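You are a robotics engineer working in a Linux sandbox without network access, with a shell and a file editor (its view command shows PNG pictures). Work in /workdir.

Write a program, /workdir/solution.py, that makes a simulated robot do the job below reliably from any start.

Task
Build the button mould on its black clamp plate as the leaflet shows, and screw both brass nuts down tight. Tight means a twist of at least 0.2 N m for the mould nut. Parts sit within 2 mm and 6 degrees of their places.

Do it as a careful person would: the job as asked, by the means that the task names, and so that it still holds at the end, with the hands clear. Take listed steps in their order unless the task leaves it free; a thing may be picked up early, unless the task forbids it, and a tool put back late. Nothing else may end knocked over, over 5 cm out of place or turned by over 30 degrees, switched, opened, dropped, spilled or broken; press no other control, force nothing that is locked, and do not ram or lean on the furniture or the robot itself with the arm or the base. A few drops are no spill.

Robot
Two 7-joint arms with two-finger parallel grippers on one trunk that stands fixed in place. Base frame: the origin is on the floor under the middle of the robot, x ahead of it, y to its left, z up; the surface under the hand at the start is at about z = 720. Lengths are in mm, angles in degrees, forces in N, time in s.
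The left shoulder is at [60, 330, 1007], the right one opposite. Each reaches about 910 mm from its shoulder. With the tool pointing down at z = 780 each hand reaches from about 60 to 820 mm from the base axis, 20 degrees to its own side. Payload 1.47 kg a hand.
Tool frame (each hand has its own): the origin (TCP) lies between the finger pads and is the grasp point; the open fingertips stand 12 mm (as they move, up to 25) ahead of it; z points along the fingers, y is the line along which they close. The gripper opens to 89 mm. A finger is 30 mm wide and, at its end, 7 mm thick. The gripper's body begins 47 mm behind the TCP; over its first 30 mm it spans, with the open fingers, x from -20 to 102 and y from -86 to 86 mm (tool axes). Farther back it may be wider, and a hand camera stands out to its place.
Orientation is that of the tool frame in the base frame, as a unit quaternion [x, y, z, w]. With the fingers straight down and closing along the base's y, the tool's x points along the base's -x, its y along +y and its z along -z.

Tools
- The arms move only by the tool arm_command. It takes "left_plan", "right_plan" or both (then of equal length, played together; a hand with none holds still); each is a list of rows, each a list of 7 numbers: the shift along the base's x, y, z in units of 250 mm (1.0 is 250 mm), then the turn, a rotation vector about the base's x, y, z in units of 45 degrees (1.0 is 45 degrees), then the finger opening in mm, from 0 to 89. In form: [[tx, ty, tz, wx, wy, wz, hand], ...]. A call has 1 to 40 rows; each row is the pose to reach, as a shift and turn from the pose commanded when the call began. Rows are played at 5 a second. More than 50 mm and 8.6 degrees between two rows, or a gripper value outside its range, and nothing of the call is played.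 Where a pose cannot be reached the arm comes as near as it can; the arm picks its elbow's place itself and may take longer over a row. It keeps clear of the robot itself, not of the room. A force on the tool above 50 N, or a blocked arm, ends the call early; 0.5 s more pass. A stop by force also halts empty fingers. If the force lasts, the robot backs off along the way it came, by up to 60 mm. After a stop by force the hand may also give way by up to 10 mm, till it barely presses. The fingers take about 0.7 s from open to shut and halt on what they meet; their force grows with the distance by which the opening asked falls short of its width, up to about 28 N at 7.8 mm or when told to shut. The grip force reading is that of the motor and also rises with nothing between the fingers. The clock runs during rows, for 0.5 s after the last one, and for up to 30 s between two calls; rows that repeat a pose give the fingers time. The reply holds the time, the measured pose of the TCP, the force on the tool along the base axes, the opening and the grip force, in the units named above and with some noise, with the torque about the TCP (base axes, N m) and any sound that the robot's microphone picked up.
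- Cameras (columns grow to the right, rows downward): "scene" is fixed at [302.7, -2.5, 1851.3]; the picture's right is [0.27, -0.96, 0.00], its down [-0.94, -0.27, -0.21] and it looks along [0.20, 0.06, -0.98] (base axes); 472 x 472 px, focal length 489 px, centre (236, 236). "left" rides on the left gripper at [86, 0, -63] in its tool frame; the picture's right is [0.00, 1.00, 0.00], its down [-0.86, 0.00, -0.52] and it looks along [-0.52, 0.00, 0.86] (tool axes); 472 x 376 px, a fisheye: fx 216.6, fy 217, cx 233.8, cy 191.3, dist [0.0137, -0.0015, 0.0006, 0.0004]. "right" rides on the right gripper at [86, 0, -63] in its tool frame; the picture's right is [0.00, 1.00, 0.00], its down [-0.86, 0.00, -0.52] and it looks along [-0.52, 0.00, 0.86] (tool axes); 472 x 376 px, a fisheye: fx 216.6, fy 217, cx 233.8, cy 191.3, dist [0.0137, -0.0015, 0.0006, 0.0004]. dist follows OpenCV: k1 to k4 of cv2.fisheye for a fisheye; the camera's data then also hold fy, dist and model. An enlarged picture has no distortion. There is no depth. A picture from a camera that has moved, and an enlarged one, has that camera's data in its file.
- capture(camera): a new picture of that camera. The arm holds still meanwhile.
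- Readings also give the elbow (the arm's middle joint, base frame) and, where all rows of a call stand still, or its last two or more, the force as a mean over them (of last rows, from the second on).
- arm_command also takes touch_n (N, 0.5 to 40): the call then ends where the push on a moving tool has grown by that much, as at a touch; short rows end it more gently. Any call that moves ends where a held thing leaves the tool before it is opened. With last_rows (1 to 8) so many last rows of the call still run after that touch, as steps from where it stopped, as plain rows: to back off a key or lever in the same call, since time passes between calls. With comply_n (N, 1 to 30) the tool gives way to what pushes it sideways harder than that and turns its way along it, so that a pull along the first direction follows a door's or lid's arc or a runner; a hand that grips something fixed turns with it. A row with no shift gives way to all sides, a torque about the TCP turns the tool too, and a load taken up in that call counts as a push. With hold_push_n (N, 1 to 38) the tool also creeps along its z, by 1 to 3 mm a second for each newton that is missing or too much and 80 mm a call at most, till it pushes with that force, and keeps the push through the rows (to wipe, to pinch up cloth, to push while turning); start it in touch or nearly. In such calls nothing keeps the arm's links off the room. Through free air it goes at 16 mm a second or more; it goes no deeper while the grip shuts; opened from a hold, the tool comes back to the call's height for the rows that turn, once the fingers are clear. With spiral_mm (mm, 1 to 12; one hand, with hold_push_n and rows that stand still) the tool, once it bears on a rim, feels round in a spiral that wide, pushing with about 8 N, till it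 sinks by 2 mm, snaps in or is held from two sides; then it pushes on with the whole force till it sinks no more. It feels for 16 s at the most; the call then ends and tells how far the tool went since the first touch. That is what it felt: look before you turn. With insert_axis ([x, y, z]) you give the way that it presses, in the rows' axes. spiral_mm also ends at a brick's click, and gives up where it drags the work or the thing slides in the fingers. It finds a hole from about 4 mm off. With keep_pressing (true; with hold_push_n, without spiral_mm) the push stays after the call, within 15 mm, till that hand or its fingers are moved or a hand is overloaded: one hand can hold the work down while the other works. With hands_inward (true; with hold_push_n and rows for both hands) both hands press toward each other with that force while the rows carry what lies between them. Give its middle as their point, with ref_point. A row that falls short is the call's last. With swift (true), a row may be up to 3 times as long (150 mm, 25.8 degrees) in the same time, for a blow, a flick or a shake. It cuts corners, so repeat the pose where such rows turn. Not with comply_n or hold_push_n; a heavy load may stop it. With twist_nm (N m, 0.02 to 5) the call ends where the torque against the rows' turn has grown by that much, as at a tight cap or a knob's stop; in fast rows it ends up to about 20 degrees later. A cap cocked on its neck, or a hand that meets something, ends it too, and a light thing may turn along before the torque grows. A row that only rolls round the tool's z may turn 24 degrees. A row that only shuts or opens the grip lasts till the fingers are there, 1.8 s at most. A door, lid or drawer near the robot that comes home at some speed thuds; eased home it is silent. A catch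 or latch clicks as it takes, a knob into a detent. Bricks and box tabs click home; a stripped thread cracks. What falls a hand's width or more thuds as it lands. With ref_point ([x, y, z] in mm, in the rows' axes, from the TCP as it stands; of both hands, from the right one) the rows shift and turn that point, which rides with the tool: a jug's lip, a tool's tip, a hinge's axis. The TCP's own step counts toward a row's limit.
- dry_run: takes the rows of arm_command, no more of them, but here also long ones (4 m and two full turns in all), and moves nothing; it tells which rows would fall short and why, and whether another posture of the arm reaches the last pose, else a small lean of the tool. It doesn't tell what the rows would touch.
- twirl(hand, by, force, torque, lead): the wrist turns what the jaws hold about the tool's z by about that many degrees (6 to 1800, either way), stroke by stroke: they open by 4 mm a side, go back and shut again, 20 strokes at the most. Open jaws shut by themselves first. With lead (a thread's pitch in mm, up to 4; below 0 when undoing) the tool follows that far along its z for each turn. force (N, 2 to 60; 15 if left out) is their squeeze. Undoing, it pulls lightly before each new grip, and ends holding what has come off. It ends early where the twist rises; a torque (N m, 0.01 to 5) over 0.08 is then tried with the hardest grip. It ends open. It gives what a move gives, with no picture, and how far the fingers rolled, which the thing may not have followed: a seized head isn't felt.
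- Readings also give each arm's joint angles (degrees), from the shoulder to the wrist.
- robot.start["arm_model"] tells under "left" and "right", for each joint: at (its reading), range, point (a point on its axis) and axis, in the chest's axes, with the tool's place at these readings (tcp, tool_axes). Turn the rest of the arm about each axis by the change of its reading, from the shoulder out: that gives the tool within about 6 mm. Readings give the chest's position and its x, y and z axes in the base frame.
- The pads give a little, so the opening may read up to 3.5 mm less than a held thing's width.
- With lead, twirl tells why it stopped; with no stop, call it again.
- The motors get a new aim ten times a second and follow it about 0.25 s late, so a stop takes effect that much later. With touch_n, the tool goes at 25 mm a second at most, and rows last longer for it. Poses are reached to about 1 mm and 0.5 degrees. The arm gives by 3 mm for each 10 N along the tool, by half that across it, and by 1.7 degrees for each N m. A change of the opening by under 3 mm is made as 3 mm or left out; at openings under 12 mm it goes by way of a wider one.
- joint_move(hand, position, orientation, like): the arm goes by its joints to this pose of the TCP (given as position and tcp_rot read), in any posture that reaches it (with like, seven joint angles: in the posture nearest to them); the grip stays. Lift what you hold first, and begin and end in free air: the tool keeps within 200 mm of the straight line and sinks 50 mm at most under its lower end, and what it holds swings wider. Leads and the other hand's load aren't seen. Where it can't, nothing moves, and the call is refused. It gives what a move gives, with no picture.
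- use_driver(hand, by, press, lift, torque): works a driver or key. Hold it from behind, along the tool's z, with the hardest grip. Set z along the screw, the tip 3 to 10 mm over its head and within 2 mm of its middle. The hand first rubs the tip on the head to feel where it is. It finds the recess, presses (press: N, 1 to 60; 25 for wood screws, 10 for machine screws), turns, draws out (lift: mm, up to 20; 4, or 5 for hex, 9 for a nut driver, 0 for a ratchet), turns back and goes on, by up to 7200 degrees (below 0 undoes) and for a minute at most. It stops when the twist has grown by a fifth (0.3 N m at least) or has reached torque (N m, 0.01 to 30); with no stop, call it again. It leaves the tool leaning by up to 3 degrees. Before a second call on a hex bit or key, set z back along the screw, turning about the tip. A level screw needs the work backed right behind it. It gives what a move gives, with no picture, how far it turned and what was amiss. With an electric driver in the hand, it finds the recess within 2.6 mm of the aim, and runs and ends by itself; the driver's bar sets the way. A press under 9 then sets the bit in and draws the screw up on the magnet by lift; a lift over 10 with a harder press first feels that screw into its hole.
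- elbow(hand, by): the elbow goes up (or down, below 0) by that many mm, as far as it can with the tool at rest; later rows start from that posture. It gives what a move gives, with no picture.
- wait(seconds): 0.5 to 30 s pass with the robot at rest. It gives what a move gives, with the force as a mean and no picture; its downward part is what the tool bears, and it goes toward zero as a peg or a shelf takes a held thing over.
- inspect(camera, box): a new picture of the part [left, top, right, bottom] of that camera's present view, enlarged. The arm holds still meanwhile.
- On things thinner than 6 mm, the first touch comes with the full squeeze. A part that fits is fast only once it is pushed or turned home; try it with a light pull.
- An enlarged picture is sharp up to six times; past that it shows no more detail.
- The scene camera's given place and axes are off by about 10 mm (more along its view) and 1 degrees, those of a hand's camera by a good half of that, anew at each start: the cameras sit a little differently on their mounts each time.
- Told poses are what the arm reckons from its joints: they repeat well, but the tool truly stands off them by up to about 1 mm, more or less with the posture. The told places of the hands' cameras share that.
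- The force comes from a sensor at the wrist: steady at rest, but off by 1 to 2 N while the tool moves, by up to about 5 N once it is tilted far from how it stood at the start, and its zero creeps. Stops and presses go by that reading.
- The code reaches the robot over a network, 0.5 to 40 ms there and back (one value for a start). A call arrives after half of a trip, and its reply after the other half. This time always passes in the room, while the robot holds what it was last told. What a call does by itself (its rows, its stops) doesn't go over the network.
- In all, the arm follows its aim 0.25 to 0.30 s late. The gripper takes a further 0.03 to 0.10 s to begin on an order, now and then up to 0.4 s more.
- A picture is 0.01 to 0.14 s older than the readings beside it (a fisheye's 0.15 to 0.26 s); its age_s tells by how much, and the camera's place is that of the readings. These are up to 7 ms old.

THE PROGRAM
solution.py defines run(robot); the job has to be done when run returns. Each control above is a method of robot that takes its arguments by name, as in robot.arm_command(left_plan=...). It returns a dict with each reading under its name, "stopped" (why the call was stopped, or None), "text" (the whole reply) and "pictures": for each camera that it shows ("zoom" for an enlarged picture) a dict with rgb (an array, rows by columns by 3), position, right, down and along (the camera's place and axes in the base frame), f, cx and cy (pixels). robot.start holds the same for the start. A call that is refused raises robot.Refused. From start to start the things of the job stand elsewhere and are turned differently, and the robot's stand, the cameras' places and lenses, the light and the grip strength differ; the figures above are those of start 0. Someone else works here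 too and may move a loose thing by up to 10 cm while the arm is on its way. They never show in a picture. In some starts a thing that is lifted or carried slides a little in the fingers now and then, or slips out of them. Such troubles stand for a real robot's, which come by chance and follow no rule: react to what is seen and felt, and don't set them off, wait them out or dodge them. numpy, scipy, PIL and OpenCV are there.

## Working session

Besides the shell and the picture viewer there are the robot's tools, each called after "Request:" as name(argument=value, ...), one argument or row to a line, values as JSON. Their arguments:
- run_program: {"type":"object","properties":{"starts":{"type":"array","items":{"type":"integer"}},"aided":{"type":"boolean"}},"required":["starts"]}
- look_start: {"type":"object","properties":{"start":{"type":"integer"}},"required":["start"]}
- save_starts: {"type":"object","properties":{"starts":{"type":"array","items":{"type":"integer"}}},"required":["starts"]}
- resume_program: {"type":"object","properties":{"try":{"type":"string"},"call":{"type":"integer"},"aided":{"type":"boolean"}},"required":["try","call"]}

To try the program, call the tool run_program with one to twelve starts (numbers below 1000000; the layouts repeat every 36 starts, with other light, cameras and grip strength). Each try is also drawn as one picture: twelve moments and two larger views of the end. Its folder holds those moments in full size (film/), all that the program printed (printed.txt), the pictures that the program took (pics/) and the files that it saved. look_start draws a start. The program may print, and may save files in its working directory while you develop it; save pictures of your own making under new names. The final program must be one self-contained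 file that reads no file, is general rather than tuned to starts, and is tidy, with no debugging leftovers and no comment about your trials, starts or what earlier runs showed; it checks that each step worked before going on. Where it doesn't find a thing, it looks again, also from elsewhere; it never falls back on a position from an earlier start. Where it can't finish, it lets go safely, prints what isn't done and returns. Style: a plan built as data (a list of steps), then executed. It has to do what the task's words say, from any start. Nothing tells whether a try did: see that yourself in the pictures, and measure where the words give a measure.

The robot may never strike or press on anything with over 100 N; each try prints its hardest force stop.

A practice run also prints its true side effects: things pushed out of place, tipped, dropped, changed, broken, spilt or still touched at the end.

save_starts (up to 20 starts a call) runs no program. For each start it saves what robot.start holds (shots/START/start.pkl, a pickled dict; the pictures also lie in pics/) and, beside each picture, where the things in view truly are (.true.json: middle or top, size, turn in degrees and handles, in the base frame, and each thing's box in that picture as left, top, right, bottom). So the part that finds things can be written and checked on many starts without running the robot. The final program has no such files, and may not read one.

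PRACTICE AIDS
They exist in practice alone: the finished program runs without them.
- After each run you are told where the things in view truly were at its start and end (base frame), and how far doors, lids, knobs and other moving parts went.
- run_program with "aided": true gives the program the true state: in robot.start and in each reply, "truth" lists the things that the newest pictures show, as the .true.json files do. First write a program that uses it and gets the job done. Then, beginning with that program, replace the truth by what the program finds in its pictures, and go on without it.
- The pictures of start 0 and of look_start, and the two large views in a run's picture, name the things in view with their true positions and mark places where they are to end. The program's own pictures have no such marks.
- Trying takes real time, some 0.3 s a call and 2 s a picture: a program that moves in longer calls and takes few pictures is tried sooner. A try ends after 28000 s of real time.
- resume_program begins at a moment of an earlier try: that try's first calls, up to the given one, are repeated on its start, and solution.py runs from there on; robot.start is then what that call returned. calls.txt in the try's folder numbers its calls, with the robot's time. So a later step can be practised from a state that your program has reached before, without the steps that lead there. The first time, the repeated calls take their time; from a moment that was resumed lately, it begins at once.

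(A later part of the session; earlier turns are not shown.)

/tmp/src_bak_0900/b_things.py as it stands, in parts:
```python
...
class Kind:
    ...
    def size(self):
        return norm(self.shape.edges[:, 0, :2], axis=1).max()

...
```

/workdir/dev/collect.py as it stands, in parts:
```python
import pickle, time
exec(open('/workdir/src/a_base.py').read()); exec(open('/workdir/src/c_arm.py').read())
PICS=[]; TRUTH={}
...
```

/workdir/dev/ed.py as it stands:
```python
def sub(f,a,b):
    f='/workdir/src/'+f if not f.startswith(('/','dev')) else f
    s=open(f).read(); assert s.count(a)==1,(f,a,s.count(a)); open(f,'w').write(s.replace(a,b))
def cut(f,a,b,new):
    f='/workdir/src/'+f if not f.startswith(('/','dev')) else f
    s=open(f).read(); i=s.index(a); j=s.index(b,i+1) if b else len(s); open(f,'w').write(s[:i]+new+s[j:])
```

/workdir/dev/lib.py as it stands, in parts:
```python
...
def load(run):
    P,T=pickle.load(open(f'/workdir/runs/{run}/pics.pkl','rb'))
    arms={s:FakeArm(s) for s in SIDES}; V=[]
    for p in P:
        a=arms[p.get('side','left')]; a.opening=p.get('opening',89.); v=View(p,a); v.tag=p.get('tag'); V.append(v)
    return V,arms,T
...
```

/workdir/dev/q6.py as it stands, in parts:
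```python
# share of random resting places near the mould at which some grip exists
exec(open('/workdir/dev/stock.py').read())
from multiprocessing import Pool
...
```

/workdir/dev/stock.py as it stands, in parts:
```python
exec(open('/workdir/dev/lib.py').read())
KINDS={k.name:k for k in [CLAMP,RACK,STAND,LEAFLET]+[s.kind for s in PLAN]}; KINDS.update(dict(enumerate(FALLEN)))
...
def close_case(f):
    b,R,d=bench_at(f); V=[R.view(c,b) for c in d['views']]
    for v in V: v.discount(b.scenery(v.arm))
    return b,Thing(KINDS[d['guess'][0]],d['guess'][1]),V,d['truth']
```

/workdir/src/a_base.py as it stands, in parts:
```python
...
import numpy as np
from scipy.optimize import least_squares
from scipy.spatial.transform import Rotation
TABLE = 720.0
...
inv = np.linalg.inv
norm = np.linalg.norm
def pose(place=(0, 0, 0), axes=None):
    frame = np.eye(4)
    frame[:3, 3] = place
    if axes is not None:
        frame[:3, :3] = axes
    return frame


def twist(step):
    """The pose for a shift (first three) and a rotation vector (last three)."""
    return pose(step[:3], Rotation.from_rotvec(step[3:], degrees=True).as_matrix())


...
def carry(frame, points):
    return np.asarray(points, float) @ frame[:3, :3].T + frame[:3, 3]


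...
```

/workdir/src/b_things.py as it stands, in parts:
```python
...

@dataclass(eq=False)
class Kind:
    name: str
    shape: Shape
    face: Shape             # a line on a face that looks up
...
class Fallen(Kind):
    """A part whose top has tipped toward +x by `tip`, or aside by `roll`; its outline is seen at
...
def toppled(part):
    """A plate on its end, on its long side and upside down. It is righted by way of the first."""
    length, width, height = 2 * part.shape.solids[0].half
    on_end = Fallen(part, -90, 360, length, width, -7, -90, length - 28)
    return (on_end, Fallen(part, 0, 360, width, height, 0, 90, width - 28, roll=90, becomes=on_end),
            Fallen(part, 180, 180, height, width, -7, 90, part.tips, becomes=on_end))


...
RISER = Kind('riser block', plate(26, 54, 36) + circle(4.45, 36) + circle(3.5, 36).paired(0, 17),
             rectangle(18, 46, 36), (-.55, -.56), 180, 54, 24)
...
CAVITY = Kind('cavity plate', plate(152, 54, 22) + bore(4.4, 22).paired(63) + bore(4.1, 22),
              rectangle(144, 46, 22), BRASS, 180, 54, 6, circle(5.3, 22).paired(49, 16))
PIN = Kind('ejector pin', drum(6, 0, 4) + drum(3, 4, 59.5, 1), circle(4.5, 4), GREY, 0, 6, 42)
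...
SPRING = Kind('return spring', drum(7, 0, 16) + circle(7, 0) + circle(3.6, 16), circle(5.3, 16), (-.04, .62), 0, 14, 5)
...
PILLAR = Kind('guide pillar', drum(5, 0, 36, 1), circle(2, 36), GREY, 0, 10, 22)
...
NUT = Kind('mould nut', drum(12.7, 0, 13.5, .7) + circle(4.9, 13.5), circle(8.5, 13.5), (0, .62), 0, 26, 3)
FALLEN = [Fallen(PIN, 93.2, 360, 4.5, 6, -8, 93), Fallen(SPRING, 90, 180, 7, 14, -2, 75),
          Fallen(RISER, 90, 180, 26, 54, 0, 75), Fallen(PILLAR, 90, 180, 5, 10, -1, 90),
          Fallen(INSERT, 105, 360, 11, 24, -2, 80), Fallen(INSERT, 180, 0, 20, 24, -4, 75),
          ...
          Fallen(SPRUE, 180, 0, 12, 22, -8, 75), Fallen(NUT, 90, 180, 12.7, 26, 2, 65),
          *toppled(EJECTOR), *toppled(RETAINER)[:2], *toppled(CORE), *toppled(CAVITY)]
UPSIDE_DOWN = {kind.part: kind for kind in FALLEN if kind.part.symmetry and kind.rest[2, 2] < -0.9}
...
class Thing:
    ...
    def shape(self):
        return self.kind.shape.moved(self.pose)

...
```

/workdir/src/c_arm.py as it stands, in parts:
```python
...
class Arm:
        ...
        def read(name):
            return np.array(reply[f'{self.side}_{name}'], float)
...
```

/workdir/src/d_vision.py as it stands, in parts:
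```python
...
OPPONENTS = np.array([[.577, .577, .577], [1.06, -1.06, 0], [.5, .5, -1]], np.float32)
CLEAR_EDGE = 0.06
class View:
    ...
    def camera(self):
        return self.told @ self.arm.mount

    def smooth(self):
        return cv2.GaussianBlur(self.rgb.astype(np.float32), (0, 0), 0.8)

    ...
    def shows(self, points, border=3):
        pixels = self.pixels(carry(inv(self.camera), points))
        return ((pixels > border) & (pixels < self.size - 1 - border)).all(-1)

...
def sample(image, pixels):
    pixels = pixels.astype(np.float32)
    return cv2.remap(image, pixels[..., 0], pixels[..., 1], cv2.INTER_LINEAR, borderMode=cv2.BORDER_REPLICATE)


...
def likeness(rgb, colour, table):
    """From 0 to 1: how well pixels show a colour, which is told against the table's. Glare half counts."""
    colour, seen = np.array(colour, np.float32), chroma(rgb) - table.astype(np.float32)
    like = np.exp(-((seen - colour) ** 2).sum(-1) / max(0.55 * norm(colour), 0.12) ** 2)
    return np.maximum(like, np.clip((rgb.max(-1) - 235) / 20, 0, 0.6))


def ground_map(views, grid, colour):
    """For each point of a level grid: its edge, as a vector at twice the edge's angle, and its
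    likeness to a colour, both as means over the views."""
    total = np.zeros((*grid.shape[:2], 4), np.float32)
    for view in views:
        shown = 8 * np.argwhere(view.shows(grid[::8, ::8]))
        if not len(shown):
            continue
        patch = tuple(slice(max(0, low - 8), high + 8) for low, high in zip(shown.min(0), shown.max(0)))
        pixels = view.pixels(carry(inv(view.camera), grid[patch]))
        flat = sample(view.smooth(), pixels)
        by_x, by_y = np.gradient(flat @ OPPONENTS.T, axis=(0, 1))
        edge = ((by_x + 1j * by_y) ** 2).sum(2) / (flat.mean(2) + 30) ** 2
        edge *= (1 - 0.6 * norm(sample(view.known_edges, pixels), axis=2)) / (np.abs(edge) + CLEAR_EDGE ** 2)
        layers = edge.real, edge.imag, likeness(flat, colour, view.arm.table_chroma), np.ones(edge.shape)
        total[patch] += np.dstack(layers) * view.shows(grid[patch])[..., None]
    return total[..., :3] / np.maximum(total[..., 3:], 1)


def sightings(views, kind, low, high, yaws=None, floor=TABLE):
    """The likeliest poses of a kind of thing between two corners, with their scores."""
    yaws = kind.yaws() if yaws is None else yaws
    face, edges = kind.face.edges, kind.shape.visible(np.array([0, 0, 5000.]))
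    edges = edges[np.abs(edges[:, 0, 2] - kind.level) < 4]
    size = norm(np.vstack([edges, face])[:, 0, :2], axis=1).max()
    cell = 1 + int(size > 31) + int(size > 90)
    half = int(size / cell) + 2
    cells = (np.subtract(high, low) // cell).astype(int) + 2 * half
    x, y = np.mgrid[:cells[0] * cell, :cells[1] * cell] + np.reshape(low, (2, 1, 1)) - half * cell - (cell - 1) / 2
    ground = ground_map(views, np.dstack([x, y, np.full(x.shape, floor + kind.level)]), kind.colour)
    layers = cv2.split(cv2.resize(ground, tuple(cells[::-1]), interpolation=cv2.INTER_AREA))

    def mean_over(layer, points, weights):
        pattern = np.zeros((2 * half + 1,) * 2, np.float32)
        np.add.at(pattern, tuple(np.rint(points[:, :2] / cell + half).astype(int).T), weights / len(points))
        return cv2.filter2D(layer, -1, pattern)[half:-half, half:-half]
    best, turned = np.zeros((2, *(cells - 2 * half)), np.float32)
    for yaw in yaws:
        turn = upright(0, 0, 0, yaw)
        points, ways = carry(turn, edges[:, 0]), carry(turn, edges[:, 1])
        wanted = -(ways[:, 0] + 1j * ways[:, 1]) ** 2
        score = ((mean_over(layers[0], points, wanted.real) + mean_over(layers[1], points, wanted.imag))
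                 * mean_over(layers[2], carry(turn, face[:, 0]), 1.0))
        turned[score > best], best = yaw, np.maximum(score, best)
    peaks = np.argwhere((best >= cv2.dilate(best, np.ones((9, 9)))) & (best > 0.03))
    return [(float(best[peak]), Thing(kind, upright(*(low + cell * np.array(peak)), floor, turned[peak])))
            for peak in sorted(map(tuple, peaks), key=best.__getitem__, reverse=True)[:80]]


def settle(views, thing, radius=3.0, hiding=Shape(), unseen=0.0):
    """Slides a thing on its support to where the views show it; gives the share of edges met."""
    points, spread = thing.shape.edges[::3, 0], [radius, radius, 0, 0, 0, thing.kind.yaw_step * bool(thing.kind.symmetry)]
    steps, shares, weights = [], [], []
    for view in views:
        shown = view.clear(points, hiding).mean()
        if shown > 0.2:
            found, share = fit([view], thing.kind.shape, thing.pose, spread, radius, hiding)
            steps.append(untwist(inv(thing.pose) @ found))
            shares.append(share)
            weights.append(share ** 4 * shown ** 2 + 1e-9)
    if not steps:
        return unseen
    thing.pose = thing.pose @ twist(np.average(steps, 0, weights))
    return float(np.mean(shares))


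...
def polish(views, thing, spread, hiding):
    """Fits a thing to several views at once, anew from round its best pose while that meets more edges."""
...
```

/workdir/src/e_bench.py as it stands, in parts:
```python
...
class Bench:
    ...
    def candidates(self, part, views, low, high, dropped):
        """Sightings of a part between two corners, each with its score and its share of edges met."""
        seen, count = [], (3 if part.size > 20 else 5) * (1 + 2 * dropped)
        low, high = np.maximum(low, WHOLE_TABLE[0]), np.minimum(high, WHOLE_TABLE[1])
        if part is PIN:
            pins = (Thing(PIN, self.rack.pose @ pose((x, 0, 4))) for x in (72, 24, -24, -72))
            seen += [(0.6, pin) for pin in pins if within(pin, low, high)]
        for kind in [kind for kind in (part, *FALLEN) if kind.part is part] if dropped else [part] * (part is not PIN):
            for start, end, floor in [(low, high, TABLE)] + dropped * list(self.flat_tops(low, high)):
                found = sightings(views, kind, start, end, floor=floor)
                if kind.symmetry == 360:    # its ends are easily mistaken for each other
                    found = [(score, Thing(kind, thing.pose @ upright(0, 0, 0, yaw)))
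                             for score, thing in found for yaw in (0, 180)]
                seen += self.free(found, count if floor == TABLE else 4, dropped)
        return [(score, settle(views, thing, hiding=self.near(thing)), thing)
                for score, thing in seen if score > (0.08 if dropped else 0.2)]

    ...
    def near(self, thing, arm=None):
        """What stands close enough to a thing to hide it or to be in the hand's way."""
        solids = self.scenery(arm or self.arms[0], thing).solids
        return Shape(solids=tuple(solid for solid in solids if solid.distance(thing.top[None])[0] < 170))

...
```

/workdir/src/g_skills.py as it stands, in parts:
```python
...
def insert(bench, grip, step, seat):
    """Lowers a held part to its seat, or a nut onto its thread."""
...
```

View /tmp/o.png

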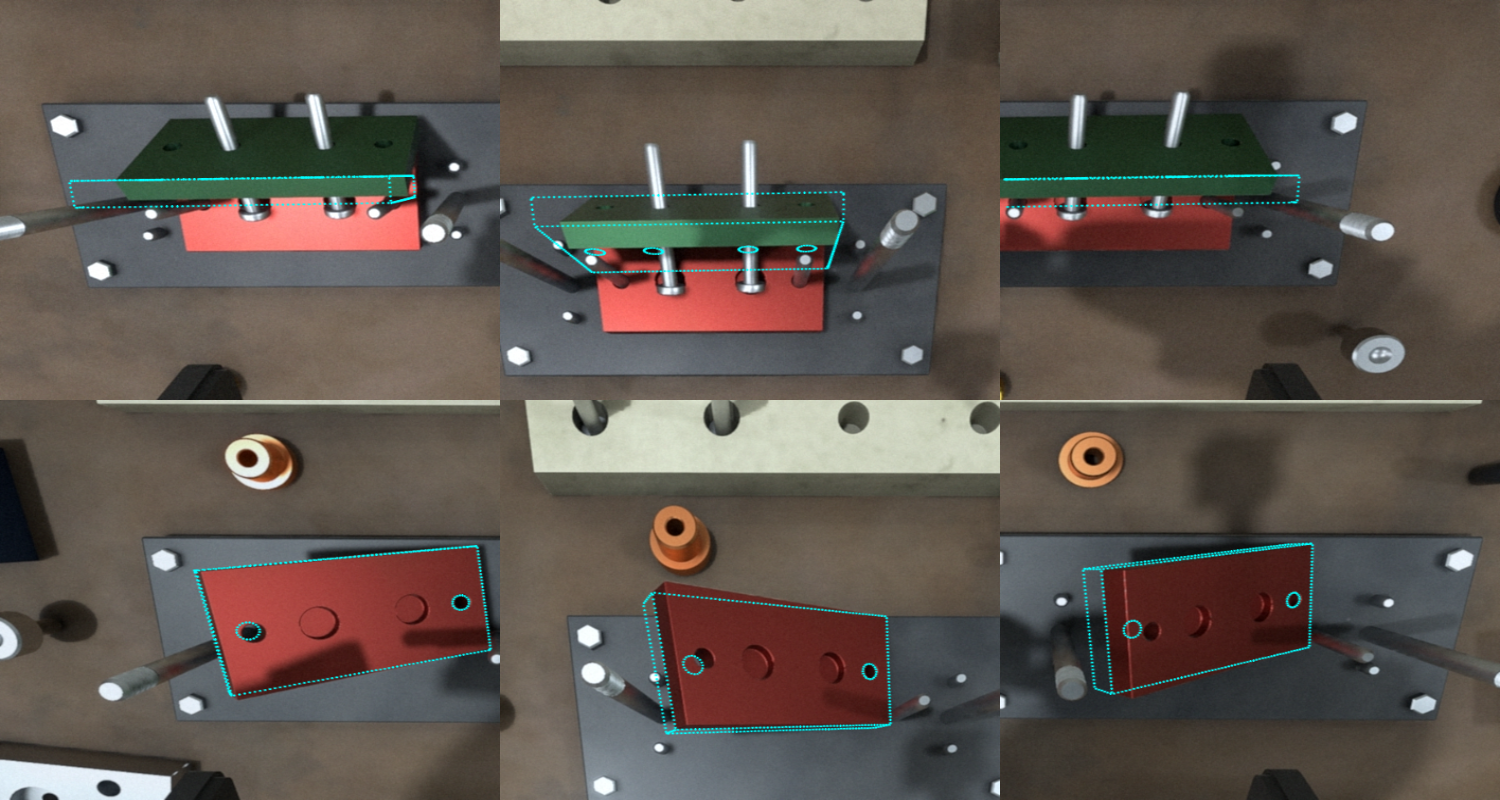

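```bash
cd /workdir; cat > /tmp/e.py <<'E'
import sys; sys.path.insert(0,'/workdir/dev')
from ed import *
sub('a_base.py','import least_squares','import differential_evolution, least_squares')
cut('d_vision.py','def ground_map','def sightings','''def features(view, pixels, colour):
    """For a grid of pixels: the edge there, as a vector at twice its angle, and the likeness to a colour."""
    flat = sample(view.smooth(), pixels)
    by_x, by_y = np.gradient(flat @ OPPONENTS.T, axis=(0, 1))
    edge = ((by_x + 1j * by_y) ** 2).sum(2) / (flat.mean(2) + 30) ** 2
    edge *= (1 - 0.6 * norm(sample(view.known_edges, pixels), axis=2)) / (np.abs(edge) + CLEAR_EDGE ** 2)
    return np.dstack([edge.real, edge.imag, likeness(flat, colour, view.arm.table_chroma), np.ones(edge.shape)])


def ground_map(views, grid, colour):
    """The features of a level grid of points, as means over the views."""
    total = np.zeros((*grid.shape[:2], 4), np.float32)
    for view in views:
        shown = 8 * np.argwhere(view.shows(grid[::8, ::8]))
        if len(shown):
            patch = tuple(slice(max(0, low - 8), high + 8) for low, high in zip(shown.min(0), shown.max(0)))
            pixels = view.pixels(carry(inv(view.camera), grid[patch]))
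            total[patch] += features(view, pixels, colour) * view.shows(grid[patch])[..., None]
    return total[..., :3] / np.maximum(total[..., 3:], 1)


''')
sub('d_vision.py','''def settle(''','''def tumbled(views, part, point, seed):
    """The frame at the middle of a plate or block that lies near a point, tipped in any way."""
    half = part.shape.solids[0].half
    grid = np.array(list(itertools.product((-1, -.85, -.45, 0, .45, .85, 1), repeat=3)))
    grid = grid[np.isin((np.abs(grid) == 1).sum(1), (1, 2))]
    outward, within = np.trunc(grid), np.abs(grid) < 1
    on_edge, weight = within.sum(1) == 1, np.where(within, half, 1).prod(1)
    maps = [features(view, np.mgrid[:view.size[0], :view.size[1]].transpose(1, 2, 0), part.colour) for view in views]
    for layers in maps:
        layers[..., :2] = sum(size * cv2.GaussianBlur(layers[..., :2], (0, 0), size) for size in (2, 7)) / 2

    def frames(x):
        axes = Rotation.from_euler('ZYX', x[3:].T, degrees=True).as_matrix()
        return axes, x[:3].T

    def cost(x):
        axes, middle = frames(x)
        turn = axes.transpose(0, 2, 1)
        points, score = middle[:, None] + grid * half @ turn, 0
        for view, layers in zip(views, maps):
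            eye = (view.camera[:3, 3] - middle)[:, None] @ axes
            seen = weight * (eye * outward > half).any(2)
            local = carry(inv(view.camera), points)
            pixels = view.pixels(local)
            way = (view.pixels(local + within @ turn @ view.camera[:3, :3]) - pixels) @ (1, 1j)
            found = cv2.remap(layers, *pixels[..., ::-1].astype(np.float32).transpose(2, 0, 1), cv2.INTER_LINEAR)
            edge = -(found[..., :2] @ (1, -1j) * way ** 2).real / np.maximum(np.abs(way) ** 2, 1e-9)
            score += (np.average(edge, 1, seen * on_edge + 1e-9) + 0.1) * np.average(found[..., 2], 1, seen * ~on_edge + 1e-9)
        return np.maximum(TABLE - 2 - points[..., 2].min(1), 0) / 20 - score
    bounds = [*np.add.outer(point[:2], (-40, 40)), (TABLE, TABLE + 100), (-120, 120), (-75, 75), (-120, 120)]
    found = differential_evolution(cost, bounds, 'currenttobest1bin', 110, 45, 0, seed=seed, polish=False,
                                   updating='deferred', vectorized=True)
    return pose(*frames(found.x)[::-1])


def resting(part, middle):
    """The things that a plate or block with its middle in that frame can be."""
    turns = [twist([0, 0, 0, *turn]) for turn in (np.zeros(3), *180 * np.eye(3))]
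    things = [Thing(kind, middle @ turn @ pose((0, 0, -part.height / 2)) @ inv(kind.rest))
              for kind in kinds_of(part) for turn in turns[:4 if kind.symmetry == 360 else 2]]
    return [thing for thing in things if thing.pose[2, 2] > max(other.pose[2, 2] for other in things) - 0.01]


def settle(''')
sub('b_things.py','''

@dataclass(eq=False)
class Thing''','''

def kinds_of(part):
    return [part] + [kind for kind in FALLEN if kind.part is part]


@dataclass(eq=False)
class Thing''')
sub('e_bench.py','for kind in [kind for kind in (part, *FALLEN) if kind.part is part] if dropped','for kind in kinds_of(part) if dropped')
sub('b_things.py','width - 28, roll=90','width - 19, roll=90')
sub('b_things.py','''FALLEN = [Fallen(PIN, 93.2, 360, 4.5, 6, -8, 93), Fallen(SPRING, 90, 180, 7, 14, -2, 75),
          Fallen(RISER, 90, 180, 26, 54, 0, 75), Fallen(PILLAR''','''LYING_RISER = Fallen(RISER, 90, 180, 26, 54, 0, 75)
FALLEN = [Fallen(PIN, 93.2, 360, 4.5, 6, -8, 93), Fallen(SPRING, 90, 180, 7, 14, -2, 75),
          LYING_RISER, Fallen(PILLAR''')
sub('b_things.py','''*toppled(CAVITY)]''','''*toppled(CAVITY),
          Fallen(RISER, 0, 180, 54, 36, -6, 90, 30, roll=90, becomes=LYING_RISER)]''')
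E
python /tmp/e.py; cat > /tmp/a.py <<'E'
exec(open('/workdir/dev/stock.py').read())
def log(*a): pass
for f in sorted(glob.glob('/workdir/runs/034_*/close*')):
    d=pickle.load(open(f,'rb')); k=KINDS[d['guess'][0]]
    if not k.part.symmetry or not d['truth'] or f[-8:-4] in ('0281','0331','0382'): continue
    b,g,V,tr=close_case(f); out=[]; t0=time.time()
    for seed in range(3):
        m=tumbled(V,k.part,g.pose[:3,3],seed); ts=resting(k.part,m)
        sh=[polish(V,t,[2,2,2,3,3,3],b.near(t)) for t in ts]; t=ts[np.argmax(sh)]
        out.append(f"{norm(m[:3,3]-tr[0]['centre']):4.1f} {norm(t.middle-tr[0]['centre']):4.1f} {max(sh):.2f}")
    print(f[18:-4].replace('close_',''),k.part.name[:4],tr[0]['tilt'],' | '.join(out),round((time.time()-t0)/3,1),flush=True)
E
python /tmp/a.py
```

```text
Traceback (most recent call last):
  File "/tmp/a.py", line 8, in <module>
    m=tumbled(V,k.part,g.pose[:3,3],seed); ts=resting(k.part,m)
  File "/workdir/src/d_vision.py", line 242, in tumbled
    found = differential_evolution(cost, bounds, 'currenttobest1bin', 110, 45, 0, seed=seed, polish=False,
ValueError: Please select a valid mutation strategy
```

```bash
cd /workdir; python - <<'E'
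import sys; sys.path.insert(0,'/workdir/dev')
from ed import *
sub('d_vision.py',"""'currenttobest1bin', 110, 45, 0, seed=seed, polish=False,
                                   updating='deferred', vectorized=True)""","""strategy='randtobest1bin', maxiter=110, popsize=45, tol=0,
                                   seed=seed, polish=False, updating='deferred', vectorized=True)""")
E
python /tmp/a.py
```

```text
start38/0103 ejec 180  1.0  0.9 0.82 |  1.0  0.9 0.81 |  1.1  0.9 0.81 6.9
start38/0178 ejec 15  1.1  0.9 0.91 |  1.1  0.9 0.91 |  1.2  0.9 0.91 7.7
start38/0290 reta 59  6.2  5.1 0.70 |  6.1  5.1 0.66 |  5.7  5.1 0.70 10.6
start38/0296 reta 59 23.8 23.2 0.58 |  6.6  5.6 0.62 |  7.0  5.6 0.62 6.6
start38/0302 reta 59 14.6 14.6 0.57 | 15.5 13.3 0.66 | 15.3 14.6 0.60 7.4
start38/0384 reta 59  9.9  8.6 0.54 |  9.6  8.7 0.54 |  9.0  8.6 0.54 7.9
start38/0391 reta 59  1.7  0.8 0.84 | 12.0 14.1 0.47 |  4.0  0.8 0.84 6.5
start38/0397 reta 59  0.3  0.7 0.85 | 28.4 30.2 0.45 | 17.8 19.4 0.32 6.4
start38/0443 reta 58 11.4  5.7 0.57 |  5.5  5.7 0.57 | 18.4 18.3 0.46 10.2
start38/0449 reta 58 16.5 19.3 0.46 |  2.3  0.8 0.88 | 17.2 15.3 0.76 8.5
start38/0455 reta 58 25.5 24.3 0.57 | 26.3 26.9 0.60 | 20.2 20.2 0.61 6.6
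start38/0532 reta 58 17.6 13.8 0.53 | 17.6 13.8 0.53 | 17.5 13.9 0.53 6.9
start38/0539 reta 58  5.1  5.1 0.59 | 21.3 21.9 0.59 | 19.8 20.8 0.29 8.4
start38/0545 reta 58  9.5  7.7 0.58 | 10.7  9.7 0.53 | 11.5  8.5 0.58 9.4
start38/0552 reta 58  8.6  8.4 0.59 |  4.8  1.3 0.87 |  1.8  1.3 0.87 11.9
start38/0600 reta 58  6.1  4.8 0.62 |  5.5  4.8 0.61 | 16.3 16.0 0.70 8.2
start38/0606 reta 58  4.9  4.9 0.59 | 19.4 17.2 0.54 |  5.1  4.9 0.59 8.0
start38/0612 reta 58 13.3 13.1 0.63 | 19.0 19.9 0.61 | 13.9 14.4 0.67 10.8
start38/0618 reta 58  9.8  9.6 0.53 | 10.4  9.6 0.53 |  9.9  9.6 0.53 7.3
start38/0695 reta 58  5.4  4.9 0.61 | 20.7 20.5 0.56 |  4.7  4.9 0.62 8.9
start38/0702 reta 58 19.4 19.8 0.26 |  6.2  6.3 0.39 | 23.3 22.5 0.31 7.4
start38/0708 reta 58 21.3 21.2 0.56 |  5.9  0.9 0.86 | 20.8 20.7 0.59 7.5
start38/0715 reta 58  8.0  7.5 0.58 | 15.0 13.1 0.41 |  9.0  7.5 0.58 7.6
Still running in the background as job /tmp/bash_jobs.1000/d12e9dd84a0d (pid 8923).
```

```bash
cat /tmp/bash_jobs.1000/d12e9dd84a0d/stdout 2>/dev/null | tail -30; cat /tmp/bash_jobs.1000/d12e9dd84a0d/rc 2>/dev/null; cd /workdir; wc -l src/*.py; ls; ls runs 2>/dev/null | tail
```

```text
start38/0103 ejec 180  1.0  0.9 0.82 |  1.0  0.9 0.81 |  1.1  0.9 0.81 6.9
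start38/0178 ejec 15  1.1  0.9 0.91 |  1.1  0.9 0.91 |  1.2  0.9 0.91 7.7
start38/0290 reta 59  6.2  5.1 0.70 |  6.1  5.1 0.66 |  5.7  5.1 0.70 10.6
start38/0296 reta 59 23.8 23.2 0.58 |  6.6  5.6 0.62 |  7.0  5.6 0.62 6.6
start38/0302 reta 59 14.6 14.6 0.57 | 15.5 13.3 0.66 | 15.3 14.6 0.60 7.4
start38/0384 reta 59  9.9  8.6 0.54 |  9.6  8.7 0.54 |  9.0  8.6 0.54 7.9
start38/0391 reta 59  1.7  0.8 0.84 | 12.0 14.1 0.47 |  4.0  0.8 0.84 6.5
start38/0397 reta 59  0.3  0.7 0.85 | 28.4 30.2 0.45 | 17.8 19.4 0.32 6.4
start38/0443 reta 58 11.4  5.7 0.57 |  5.5  5.7 0.57 | 18.4 18.3 0.46 10.2
start38/0449 reta 58 16.5 19.3 0.46 |  2.3  0.8 0.88 | 17.2 15.3 0.76 8.5
start38/0455 reta 58 25.5 24.3 0.57 | 26.3 26.9 0.60 | 20.2 20.2 0.61 6.6
start38/0532 reta 58 17.6 13.8 0.53 | 17.6 13.8 0.53 | 17.5 13.9 0.53 6.9
start38/0539 reta 58  5.1  5.1 0.59 | 21.3 21.9 0.59 | 19.8 20.8 0.29 8.4
start38/0545 reta 58  9.5  7.7 0.58 | 10.7  9.7 0.53 | 11.5  8.5 0.58 9.4
start38/0552 reta 58  8.6  8.4 0.59 |  4.8  1.3 0.87 |  1.8  1.3 0.87 11.9
start38/0600 reta 58  6.1  4.8 0.62 |  5.5  4.8 0.61 | 16.3 16.0 0.70 8.2
start38/0606 reta 58  4.9  4.9 0.59 | 19.4 17.2 0.54 |  5.1  4.9 0.59 8.0
start38/0612 reta 58 13.3 13.1 0.63 | 19.0 19.9 0.61 | 13.9 14.4 0.67 10.8
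start38/0618 reta 58  9.8  9.6 0.53 | 10.4  9.6 0.53 |  9.9  9.6 0.53 7.3
start38/0695 reta 58  5.4  4.9 0.61 | 20.7 20.5 0.56 |  4.7  4.9 0.62 8.9
start38/0702 reta 58 19.4 19.8 0.26 |  6.2  6.3 0.39 | 23.3 22.5 0.31 7.4
start38/0708 reta 58 21.3 21.2 0.56 |  5.9  0.9 0.86 | 20.8 20.7 0.59 7.5
start38/0715 reta 58  8.0  7.5 0.58 | 15.0 13.1 0.41 |  9.0  7.5 0.58 7.6
start38/0765 reta 58 21.3 20.5 0.59 | 21.4 19.0 0.43 | 22.5 21.9 0.55 8.7
   83 src/a_base.py
  155 src/b_shapes.py
  183 src/b_things.py
  171 src/c_arm.py
  306 src/d_vision.py
  284 src/e_bench.py
  233 src/f_planner.py
  436 src/g_skills.py
 1851 total
dev
pics
runs
shots
solution.py
src
start0
029_start9
030_start0
031_start0
032_start1
032_start4
033_start1
034_start38
034_start39
034_start43
034_start45
```

```bash
cd /workdir; cat src/a_base.py src/b_shapes.py src/b_things.py
```

```text
"""Builds the button mould on its clamp plate and screws both nuts down.

Every thing has a wire model that is fitted to the hand cameras' pictures. The plan (PLAN) is a
list of steps; for each one the program picks a hand and a grip that are in reach and clear of
the neighbours, fetches the part, measures it in the fingers, and feels it home.
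Lengths are in mm, angles in degrees, forces in N.
"""
import itertools
from collections import Counter
from dataclasses import dataclass, field

import cv2
import numpy as np
from scipy.optimize import differential_evolution, least_squares
from scipy.spatial.transform import Rotation

TABLE = 720.0
SIDES = ('left', 'right')


class Trouble(Exception):
    """A step went wrong in a way that a new attempt may mend."""


# ---------------------------------------------------------------------------------- geometry

inv = np.linalg.inv
norm = np.linalg.norm


def pose(place=(0, 0, 0), axes=None):
    frame = np.eye(4)
    frame[:3, 3] = place
    if axes is not None:
        frame[:3, :3] = axes
    return frame


def twist(step):
    """The pose for a shift (first three) and a rotation vector (last three)."""
    return pose(step[:3], Rotation.from_rotvec(step[3:], degrees=True).as_matrix())


def untwist(frame):
    return np.r_[frame[:3, 3], Rotation.from_matrix(frame[:3, :3]).as_rotvec(degrees=True)]


def blend(start, end, part):
    return start @ twist(part * untwist(inv(start) @ end))


def upright(x, y, z=TABLE, yaw=0.0):
    return twist([x, y, z, 0, 0, yaw])


def raised(frame, by):
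    return pose((0, 0, by)) @ frame


def carry(frame, points):
    return np.asarray(points, float) @ frame[:3, :3].T + frame[:3, 3]


def heading(vector):
    return np.degrees(np.arctan2(vector[1], vector[0]))


def wrap(angle, period=360.0):
    return (angle + period / 2) % period - period / 2


def gap(a, b):
    """Distance of two poses, seen from above."""
    return norm(a[:2, 3] - b[:2, 3])


def tool_axes(yaw, lean=0.0):
    """Fingers down, the camera on the side that yaw names; lean tips the fingers that way."""
    return Rotation.from_euler('ZY', [yaw, -lean], degrees=True).as_matrix() @ np.diag([1., -1, -1])


def lean_of(tool):
    return np.degrees(np.arcsin(tool[2, 0]))


# ------------------------------------------------------------------------------------ shapes

@dataclass
class Solid:
    """A box, or a drum round its z, given by its middle and its half sizes."""
    frame: np.ndarray
    half: np.ndarray
    drum: bool = False

    def moved(self, frame):
        return Solid(frame @ self.frame, self.half, self.drum)

    def hides(self, eye, points, margin):
        back = inv(self.frame)
        start, half = carry(back, points), self.half + margin
        way = carry(back, eye) - start
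        way[np.abs(way) < 1e-9] = 1e-9
        ends = np.sort([(-half - start) / way, (half - start) / way], axis=0)
        if self.drum:
            length = (way[:, :2] ** 2).sum(1)
            middle = -(start * way)[:, :2].sum(1) / length
            chord = middle ** 2 - ((start[:, :2] ** 2).sum(1) - half[0] ** 2) / length
            ends[:, :, 0] = ends[:, :, 1] = middle + np.sqrt(np.maximum(chord, 0)) * [[-1], [1]]
        return np.maximum(ends[0].max(1), 0) < np.minimum(ends[1].min(1), 1)

    def distance(self, points):
        local = np.abs(carry(inv(self.frame), points))
        if self.drum:
            local[:, 0], local[:, 1] = norm(local[:, :2], axis=1), 0
        out = local - self.half
        return norm(np.maximum(out, 0), axis=1) + np.minimum(out.max(1), 0)

    def skin(self):
        step = max(3.0, self.half.max() / 25)
        grid = np.stack(np.meshgrid(*(np.linspace(-1, 1, int(2 * h / step) + 2) for h in self.half)), -1)
        grid = grid[np.abs(grid).max(-1) > 0.999]
        if self.drum:
            flat = grid[:, :2]
            flat *= np.abs(flat).max(1, keepdims=True) / np.maximum(norm(flat, axis=1, keepdims=True), 1e-9)
        return carry(self.frame, grid * self.half)

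    def sides(self, eye):
        """The two lines that bound a drum as this eye sees it."""
        seen, (radius, _, high) = carry(inv(self.frame), eye), self.half
        if norm(seen[:2]) < 1.5 * radius:
            return np.zeros((0, 2, 3))
        angles = np.arctan2(seen[1], seen[0]) + np.array([1, -1]) * np.arccos(radius / norm(seen[:2]))
        return np.vstack([stroke(*carry(self.frame, [(x, y, -high), (x, y, high)]))
                          for x, y in radius * np.c_[np.cos(angles), np.sin(angles)]])


def stroke(start, end):
    """Points along a straight edge, each with the edge's direction."""
    way = np.subtract(end, start)
    count = int(np.clip(norm(way) / 1.5, 2, 60))
    points = start + (np.arange(count)[:, None] + 0.5) / count * way
    return np.stack([points, np.tile(way / norm(way), (count, 1))], 1)


def between(low, high):
    return Solid(pose(np.add(low, high) / 2), np.abs(np.subtract(high, low)) / 2)


@dataclass
class Shape:
    """Edges to look for and solids that are in the way. The origin is under the middle."""
    edges: np.ndarray = field(default_factory=lambda: np.zeros((0, 2, 3)))
    solids: tuple = ()

    def __add__(self, other):
        return Shape(np.vstack([self.edges, other.edges]), self.solids + other.solids)

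    def moved(self, frame):
        edges = self.edges @ frame[:3, :3].T
        edges[:, 0] += frame[:3, 3]
        return Shape(edges, tuple(solid.moved(frame) for solid in self.solids))

    def at(self, *places):
        return sum((self.moved(pose((*place, 0)[:3])) for place in places), Shape())

    def paired(self, x, y=0):
        return self.at((x, y), (-x, -y))

    def hides(self, eye, points, margin):
        hidden = np.zeros(len(points), bool)
        for solid in self.solids:
            hidden |= solid.hides(eye, points, margin)
        return hidden

    def distance(self, points):
        return np.min([np.full(len(points), np.inf)] + [solid.distance(points) for solid in self.solids], axis=0)

    def skin(self):
        return np.vstack([solid.skin() for solid in self.solids])

    def visible(self, eye):
        edges = np.vstack([self.edges, *(solid.sides(eye) for solid in self.solids if solid.drum)])
        return edges[~self.hides(eye, edges[:, 0], -0.25)]


def circle(radius, z):
    angles = np.linspace(0, 2 * np.pi, max(20, int(4 * radius)), endpoint=False)
    out = np.c_[np.cos(angles), np.sin(angles), 0 * angles]
    return Shape(np.stack([radius * out + (0, 0, z), np.cross((0, 0, 1), out)], 1))


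def polygon(corners):
    corners = np.array(corners, float)
    return Shape(np.vstack([stroke(a, b) for a, b in zip(corners, np.roll(corners, 1, 0))]))


def rectangle(length, width, z):
    return polygon([(a * length / 2, b * width / 2, z) for a, b in ((1, 1), (1, -1), (-1, -1), (-1, 1))])


def block(length, width, height, bevel=0.0):
    solid = between((-length / 2, -width / 2, 0), (length / 2, width / 2, height))
    return rectangle(length - 2 * bevel, width - 2 * bevel, height) + Shape(solids=(solid,))


def plate(length, width, height):
    corner = Shape(stroke(np.zeros(3), (0, 0, height)))
    return (block(length, width, height) + rectangle(length, width, 0)
            + corner.paired(length / 2, width / 2) + corner.paired(length / 2, -width / 2))


def bore(radius, height):
    return circle(radius, 0) + circle(radius, height)


def drum(radius, low, high, chamfer=0.0):
    solid = Solid(pose((0, 0, (low + high) / 2)), np.array([radius, radius, (high - low) / 2]), True)
    return Shape(solids=(solid,)) + circle(radius - chamfer, high)


def fingertip(opening):
    """How far the fingertips stand ahead of the TCP."""
    return np.sqrt(55 ** 2 - (opening / 2 - 9.035) ** 2) - 30.04


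def hand(opening, closing_to=None):
    """The gripper with its camera, in the tool frame."""
    boxes = [((-20, -50, -62), (20, 50, -47)), ((-30, -54, -100), (30, 54, -62)),
             ((-38, -50, -220), (38, 50, -100)), ((-52, -18, -122), (-30, 18, -80)),
             ((30, -10, -130), (60, 10, -90)), ((55, -10, -105), (80, 10, -68))]
    tip = fingertip(closing_to or opening)
    for side in (1, -1):
        for wide, inner, outer, back, front in ((15, 0, 7, -38, 0), (10, 7, 14, -20, -4), (12, 7, 20, -38, -20),
                                                (16, 0, 27, -58, -38), (8, 22, 44, -85, -48)):
            boxes.append(((-wide, side * (opening / 2 + inner), tip + back),
                          (wide, side * (opening / 2 + outer), tip + front)))
    boxes.append(((74, -13, -95), (112, 13, -55)))
    return Shape(solids=tuple(between(low, high) for low, high in boxes))


# ------------------------------------------------------------------------------------ things

@dataclass(eq=False)
class Kind:
    name: str
    shape: Shape
    face: Shape             # a line on a face that looks up
    colour: tuple           # of that face, against the table
    symmetry: float = 0     # the turn that leaves it as it was; 0 for a round thing
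    width: float = 0        # between the fingers, along its y
    tips: float = 0         # height of the fingertips over its foot
    marks: Shape = field(default_factory=Shape)     # edges that tell a plate's top from its underside

    def __post_init__(self):
        self.part, self.rest, self.shape = self, np.eye(4), self.shape + self.marks
        self.height, self.level = self.shape.skin()[:, 2].max(), self.face.edges[0, 0, 2]
        self.size = norm(self.shape.edges[:, 0, :2], axis=1).max()
        self.yaw_step = max(3.0, 100 / self.size)

    def yaws(self):
        return np.arange(0, max(self.symmetry, 1), self.yaw_step)

    def alike(self, place):
        """The poses that look the same as this one."""
        return [place @ upright(0, 0, 0, yaw) for yaw in np.arange(0, 360, self.symmetry or 15)]


class Fallen(Kind):
    """A part whose top has tipped toward +x by `tip`, or aside by `roll`; its outline is seen at
    the height `level`. Taken with the fingertips `ahead` of its middle and turned back by `lift`,
    it `becomes` upright, or a kind that is on the way there."""

    def __init__(self, part, tip, symmetry, level, width, ahead, lift, tips=1, roll=0, becomes=None):
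        rest = twist([0, 0, 0, roll, tip, 0]) @ pose((0, 0, -part.height / 2))
        rest = raised(rest, -carry(rest, part.shape.skin())[:, 2].min())
        if part.symmetry:
            shape, face = part.shape, part.face.at((0, 0, -part.height / 2))
        else:
            rims = [circle(solid.half[0] - inward, solid.frame[2, 3] + end * (solid.half[2] - back))
                    for solid in part.shape.solids for end in (1, -1) for inward, back in ((0, .9), (.9, 0))]
            bores = part.shape.distance(part.shape.edges[:, 0] * (1.4, 1.4, 1)) < 0.1
            shape = sum(rims, Shape(part.shape.edges[bores], part.shape.solids))
            face = Shape(stroke(np.array([0, 0, 2]), (0, 0, part.height - 2))) if symmetry else part.face
        super().__init__(f'fallen {part.name}', shape.moved(rest), face.moved(rest), part.colour, symmetry, width, tips)
        self.part, self.rest, self.level, self.ahead = part, rest, level, ahead
        self.tilt, self.becomes = twist([0, 0, 0, 0, -lift, 0]), becomes or part
        self.outcome = max((frame @ inv(self.becomes.rest) for frame in part.alike(rest)),
                           key=lambda frame: (self.tilt @ frame)[2, 2])


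def toppled(part):
    """A plate on its end, on its long side and upside down. It is righted by way of the first."""
    length, width, height = 2 * part.shape.solids[0].half
    on_end = Fallen(part, -90, 360, length, width, -7, -90, length - 28)
    return (on_end, Fallen(part, 0, 360, width, height, 0, 90, width - 19, roll=90, becomes=on_end),
            Fallen(part, 180, 180, height, width, -7, 90, part.tips, becomes=on_end))


GREY, BRASS, WOOD = (-.18, -.19), (-.04, .31), (-.09, -.03)
BOLT = polygon([(5.55 * np.sin(a), 5.55 * np.cos(a), 17.7) for a in np.arange(6) * np.pi / 3])
BOLT.solids = drum(4.8, 14, 17.7).solids
CLAMP = Kind('clamp plate', block(200, 96, 14, .5) + BOLT.paired(90, 37) + BOLT.paired(90, -37)
             + drum(4, 14, 104, 1).paired(63) + drum(3, 14, 60, 1.1).paired(38)
             + drum(3, 14, 23, 1.1).paired(63, 17) + drum(3, 14, 23, 1.1).paired(63, -17),
             rectangle(186, 84, 14), (-.15, -.16), 180)
RACK = Kind('pin rack', block(190, 40, 16) + circle(5.8, 16).paired(72) + circle(5.8, 16).paired(24),
            rectangle(180, 30, 16), WOOD, 180)
STAND = Kind('wooden block', block(40, 40, 25) + circle(4.5, 25), rectangle(30, 30, 25), WOOD, 90)
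SLOPE = twist([0, 0, 1, 60, 0, 0])
LEAFLET = Kind('leaflet', block(420, 320, 2).moved(SLOPE @ pose((0, 160, -2))),
               Shape(stroke(np.array([-210, 2, 1]), (210, 2, 1))), (-.15, -.12), 360)

EJECTOR = Kind('ejector plate', plate(96, 50, 10) + bore(3.45, 10).paired(38),
               rectangle(88, 42, 10), (.62, -.07), 180, 50, 2.5, circle(6.7, 10).paired(17))
RETAINER = Kind('retainer plate', plate(96, 50, 10) + bore(3.3, 10).paired(38) + bore(3.3, 10).paired(17),
                rectangle(88, 42, 10), (-.63, .17), 180, 50, 2.5)
RISER = Kind('riser block', plate(26, 54, 36) + circle(4.45, 36) + circle(3.5, 36).paired(0, 17),
             rectangle(18, 46, 36), (-.55, -.56), 180, 54, 24)
CORE = Kind('core plate', plate(152, 54, 18) + bore(4.5, 18).paired(63) + bore(3.5, 18).paired(38),
            rectangle(144, 46, 18), GREY, 180, 54, 5, circle(12.5, 18).paired(17) + circle(5.4, 18).paired(49, 16))
CAVITY = Kind('cavity plate', plate(152, 54, 22) + bore(4.4, 22).paired(63) + bore(4.1, 22),
              rectangle(144, 46, 22), BRASS, 180, 54, 6, circle(5.3, 22).paired(49, 16))
PIN = Kind('ejector pin', drum(6, 0, 4) + drum(3, 4, 59.5, 1), circle(4.5, 4), GREY, 0, 6, 42)
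RACKED_PIN = Kind('ejector pin', PIN.shape + circle(5.8, 12.8), PIN.face, GREY)
SPRING = Kind('return spring', drum(7, 0, 16) + circle(7, 0) + circle(3.6, 16), circle(5.3, 16), (-.04, .62), 0, 14, 5)
INSERT = Kind('core insert', drum(12, 0, 8) + circle(12, 0) + drum(9, 8, 20, 1) + circle(3.9, 20).at((0, 0, 0), (0, 0, -20)),
              circle(6, 20), (.28, .26), 0, 18, 10.5)
PILLAR = Kind('guide pillar', drum(5, 0, 36, 1), circle(2, 36), GREY, 0, 10, 22)
SPRUE = Kind('sprue bush', drum(3.9, 0, 22) + drum(11, 22, 34, .8) + circle(11, 22) + circle(4.8, 34),
             circle(7.5, 34), GREY, 0, 22, 24.5)
RING = Kind('locating ring', drum(24, 0, 10, .7) + circle(24, 0) + circle(12.1, 10), circle(18, 10), GREY, 0, 48, 2.5)
NUT = Kind('mould nut', drum(12.7, 0, 13.5, .7) + circle(4.9, 13.5), circle(8.5, 13.5), (0, .62), 0, 26, 3)
LYING_RISER = Fallen(RISER, 90, 180, 26, 54, 0, 75)
FALLEN = [Fallen(PIN, 93.2, 360, 4.5, 6, -8, 93), Fallen(SPRING, 90, 180, 7, 14, -2, 75),
          LYING_RISER, Fallen(PILLAR, 90, 180, 5, 10, -1, 90),
          Fallen(INSERT, 105, 360, 11, 24, -2, 80), Fallen(INSERT, 180, 0, 20, 24, -4, 75),
          Fallen(SPRUE, 90, 360, 11, 22, 1, 90), Fallen(SPRUE, 72, 360, 10, 22, 1, 72),
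          Fallen(SPRUE, 180, 0, 12, 22, -8, 75), Fallen(NUT, 90, 180, 12.7, 26, 2, 65),
          *toppled(EJECTOR), *toppled(RETAINER)[:2], *toppled(CORE), *toppled(CAVITY),
          Fallen(RISER, 0, 180, 54, 36, -6, 90, 30, roll=90, becomes=LYING_RISER)]
UPSIDE_DOWN = {kind.part: kind for kind in FALLEN if kind.part.symmetry and kind.rest[2, 2] < -0.9}


def kinds_of(part):
    return [part] + [kind for kind in FALLEN if kind.part is part]


@dataclass(eq=False)
class Thing:
    kind: Kind
    pose: np.ndarray

    @property
    def shape(self):
        return self.kind.shape.moved(self.pose)

    @property
    def top(self):
        return carry(self.pose, (0, 0, self.kind.height))

    @property
    def astray(self):
        """Whether it has fallen over or lies on something else."""
        return self.kind is not self.kind.part or self.pose[2, 3] > TABLE + 6

    @property
    def middle(self):
        solids = self.shape.solids
        return np.average([solid.frame[:3, 3] for solid in solids], 0, [solid.half.prod() for solid in solids])

    def overlaps(self, shape, by=1.5):
        return shape.distance(np.vstack([self.shape.skin(), self.middle])).min() < -by

    def drop_onto(self, shape):
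        """Tips the thing till it rests on the table and on the low parts of a shape."""
        points, middle = self.shape.skin(), self.middle
        floor = np.full(len(points), TABLE)
        for solid in shape.solids:
            top = solid.frame[2, 3] + solid.half[2]
            if top < self.pose[2, 3] + 25:
                over = solid.distance(points * (1, 1, 0) + (0, 0, solid.frame[2, 3])) < -1
                floor[over] = np.maximum(floor[over], top)
        slopes = np.mgrid[-20:21, -20:21].reshape(2, -1).T / 40
        rises = (floor - points[:, 2] - slopes @ (points - middle)[:, :2].T).max(1)
        best = (rises + 2 * norm(slopes, axis=1)).argmin()
        tip = np.degrees(slopes[best, ::-1] * (1, -1))
        self.pose = raised(twist([*middle, *tip, 0]), rises[best]) @ pose(-middle) @ self.pose


def together(things):
    return sum((thing.shape for thing in things), Shape())


@dataclass(eq=False)
class Step:
    kind: Kind
    seat: tuple     # where its foot belongs, in the clamp plate's frame
    entry: float    # the height at which its foot first meets the mould


PLAN = [
    Step(EJECTOR, (0, 0, 14), 60),
    Step(PIN, (17, 0, 20), 24),
    Step(PIN, (-17, 0, 20), 24),
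    Step(RETAINER, (0, 0, 24), 79.5),
    Step(SPRING, (38, 0, 34), 60),
    Step(SPRING, (-38, 0, 34), 60),
    Step(RISER, (63, 0, 14), 104),
    Step(RISER, (-63, 0, 14), 104),
    Step(CORE, (0, 0, 50), 104),
    Step(INSERT, (17, 0, 60), 79.5),
    Step(INSERT, (-17, 0, 60), 79.5),
    Step(PILLAR, (49, 16, 54), 68),
    Step(PILLAR, (-49, -16, 54), 68),
    Step(CAVITY, (0, 0, 68), 104),
    Step(SPRUE, (0, 0, 68), 90),
    Step(RING, (0, 0, 90), 102),
    Step(NUT, (63, 0, 90), 104),
    Step(NUT, (-63, 0, 90), 104),
]
PARTS = list(dict.fromkeys(step.kind for step in PLAN))
```

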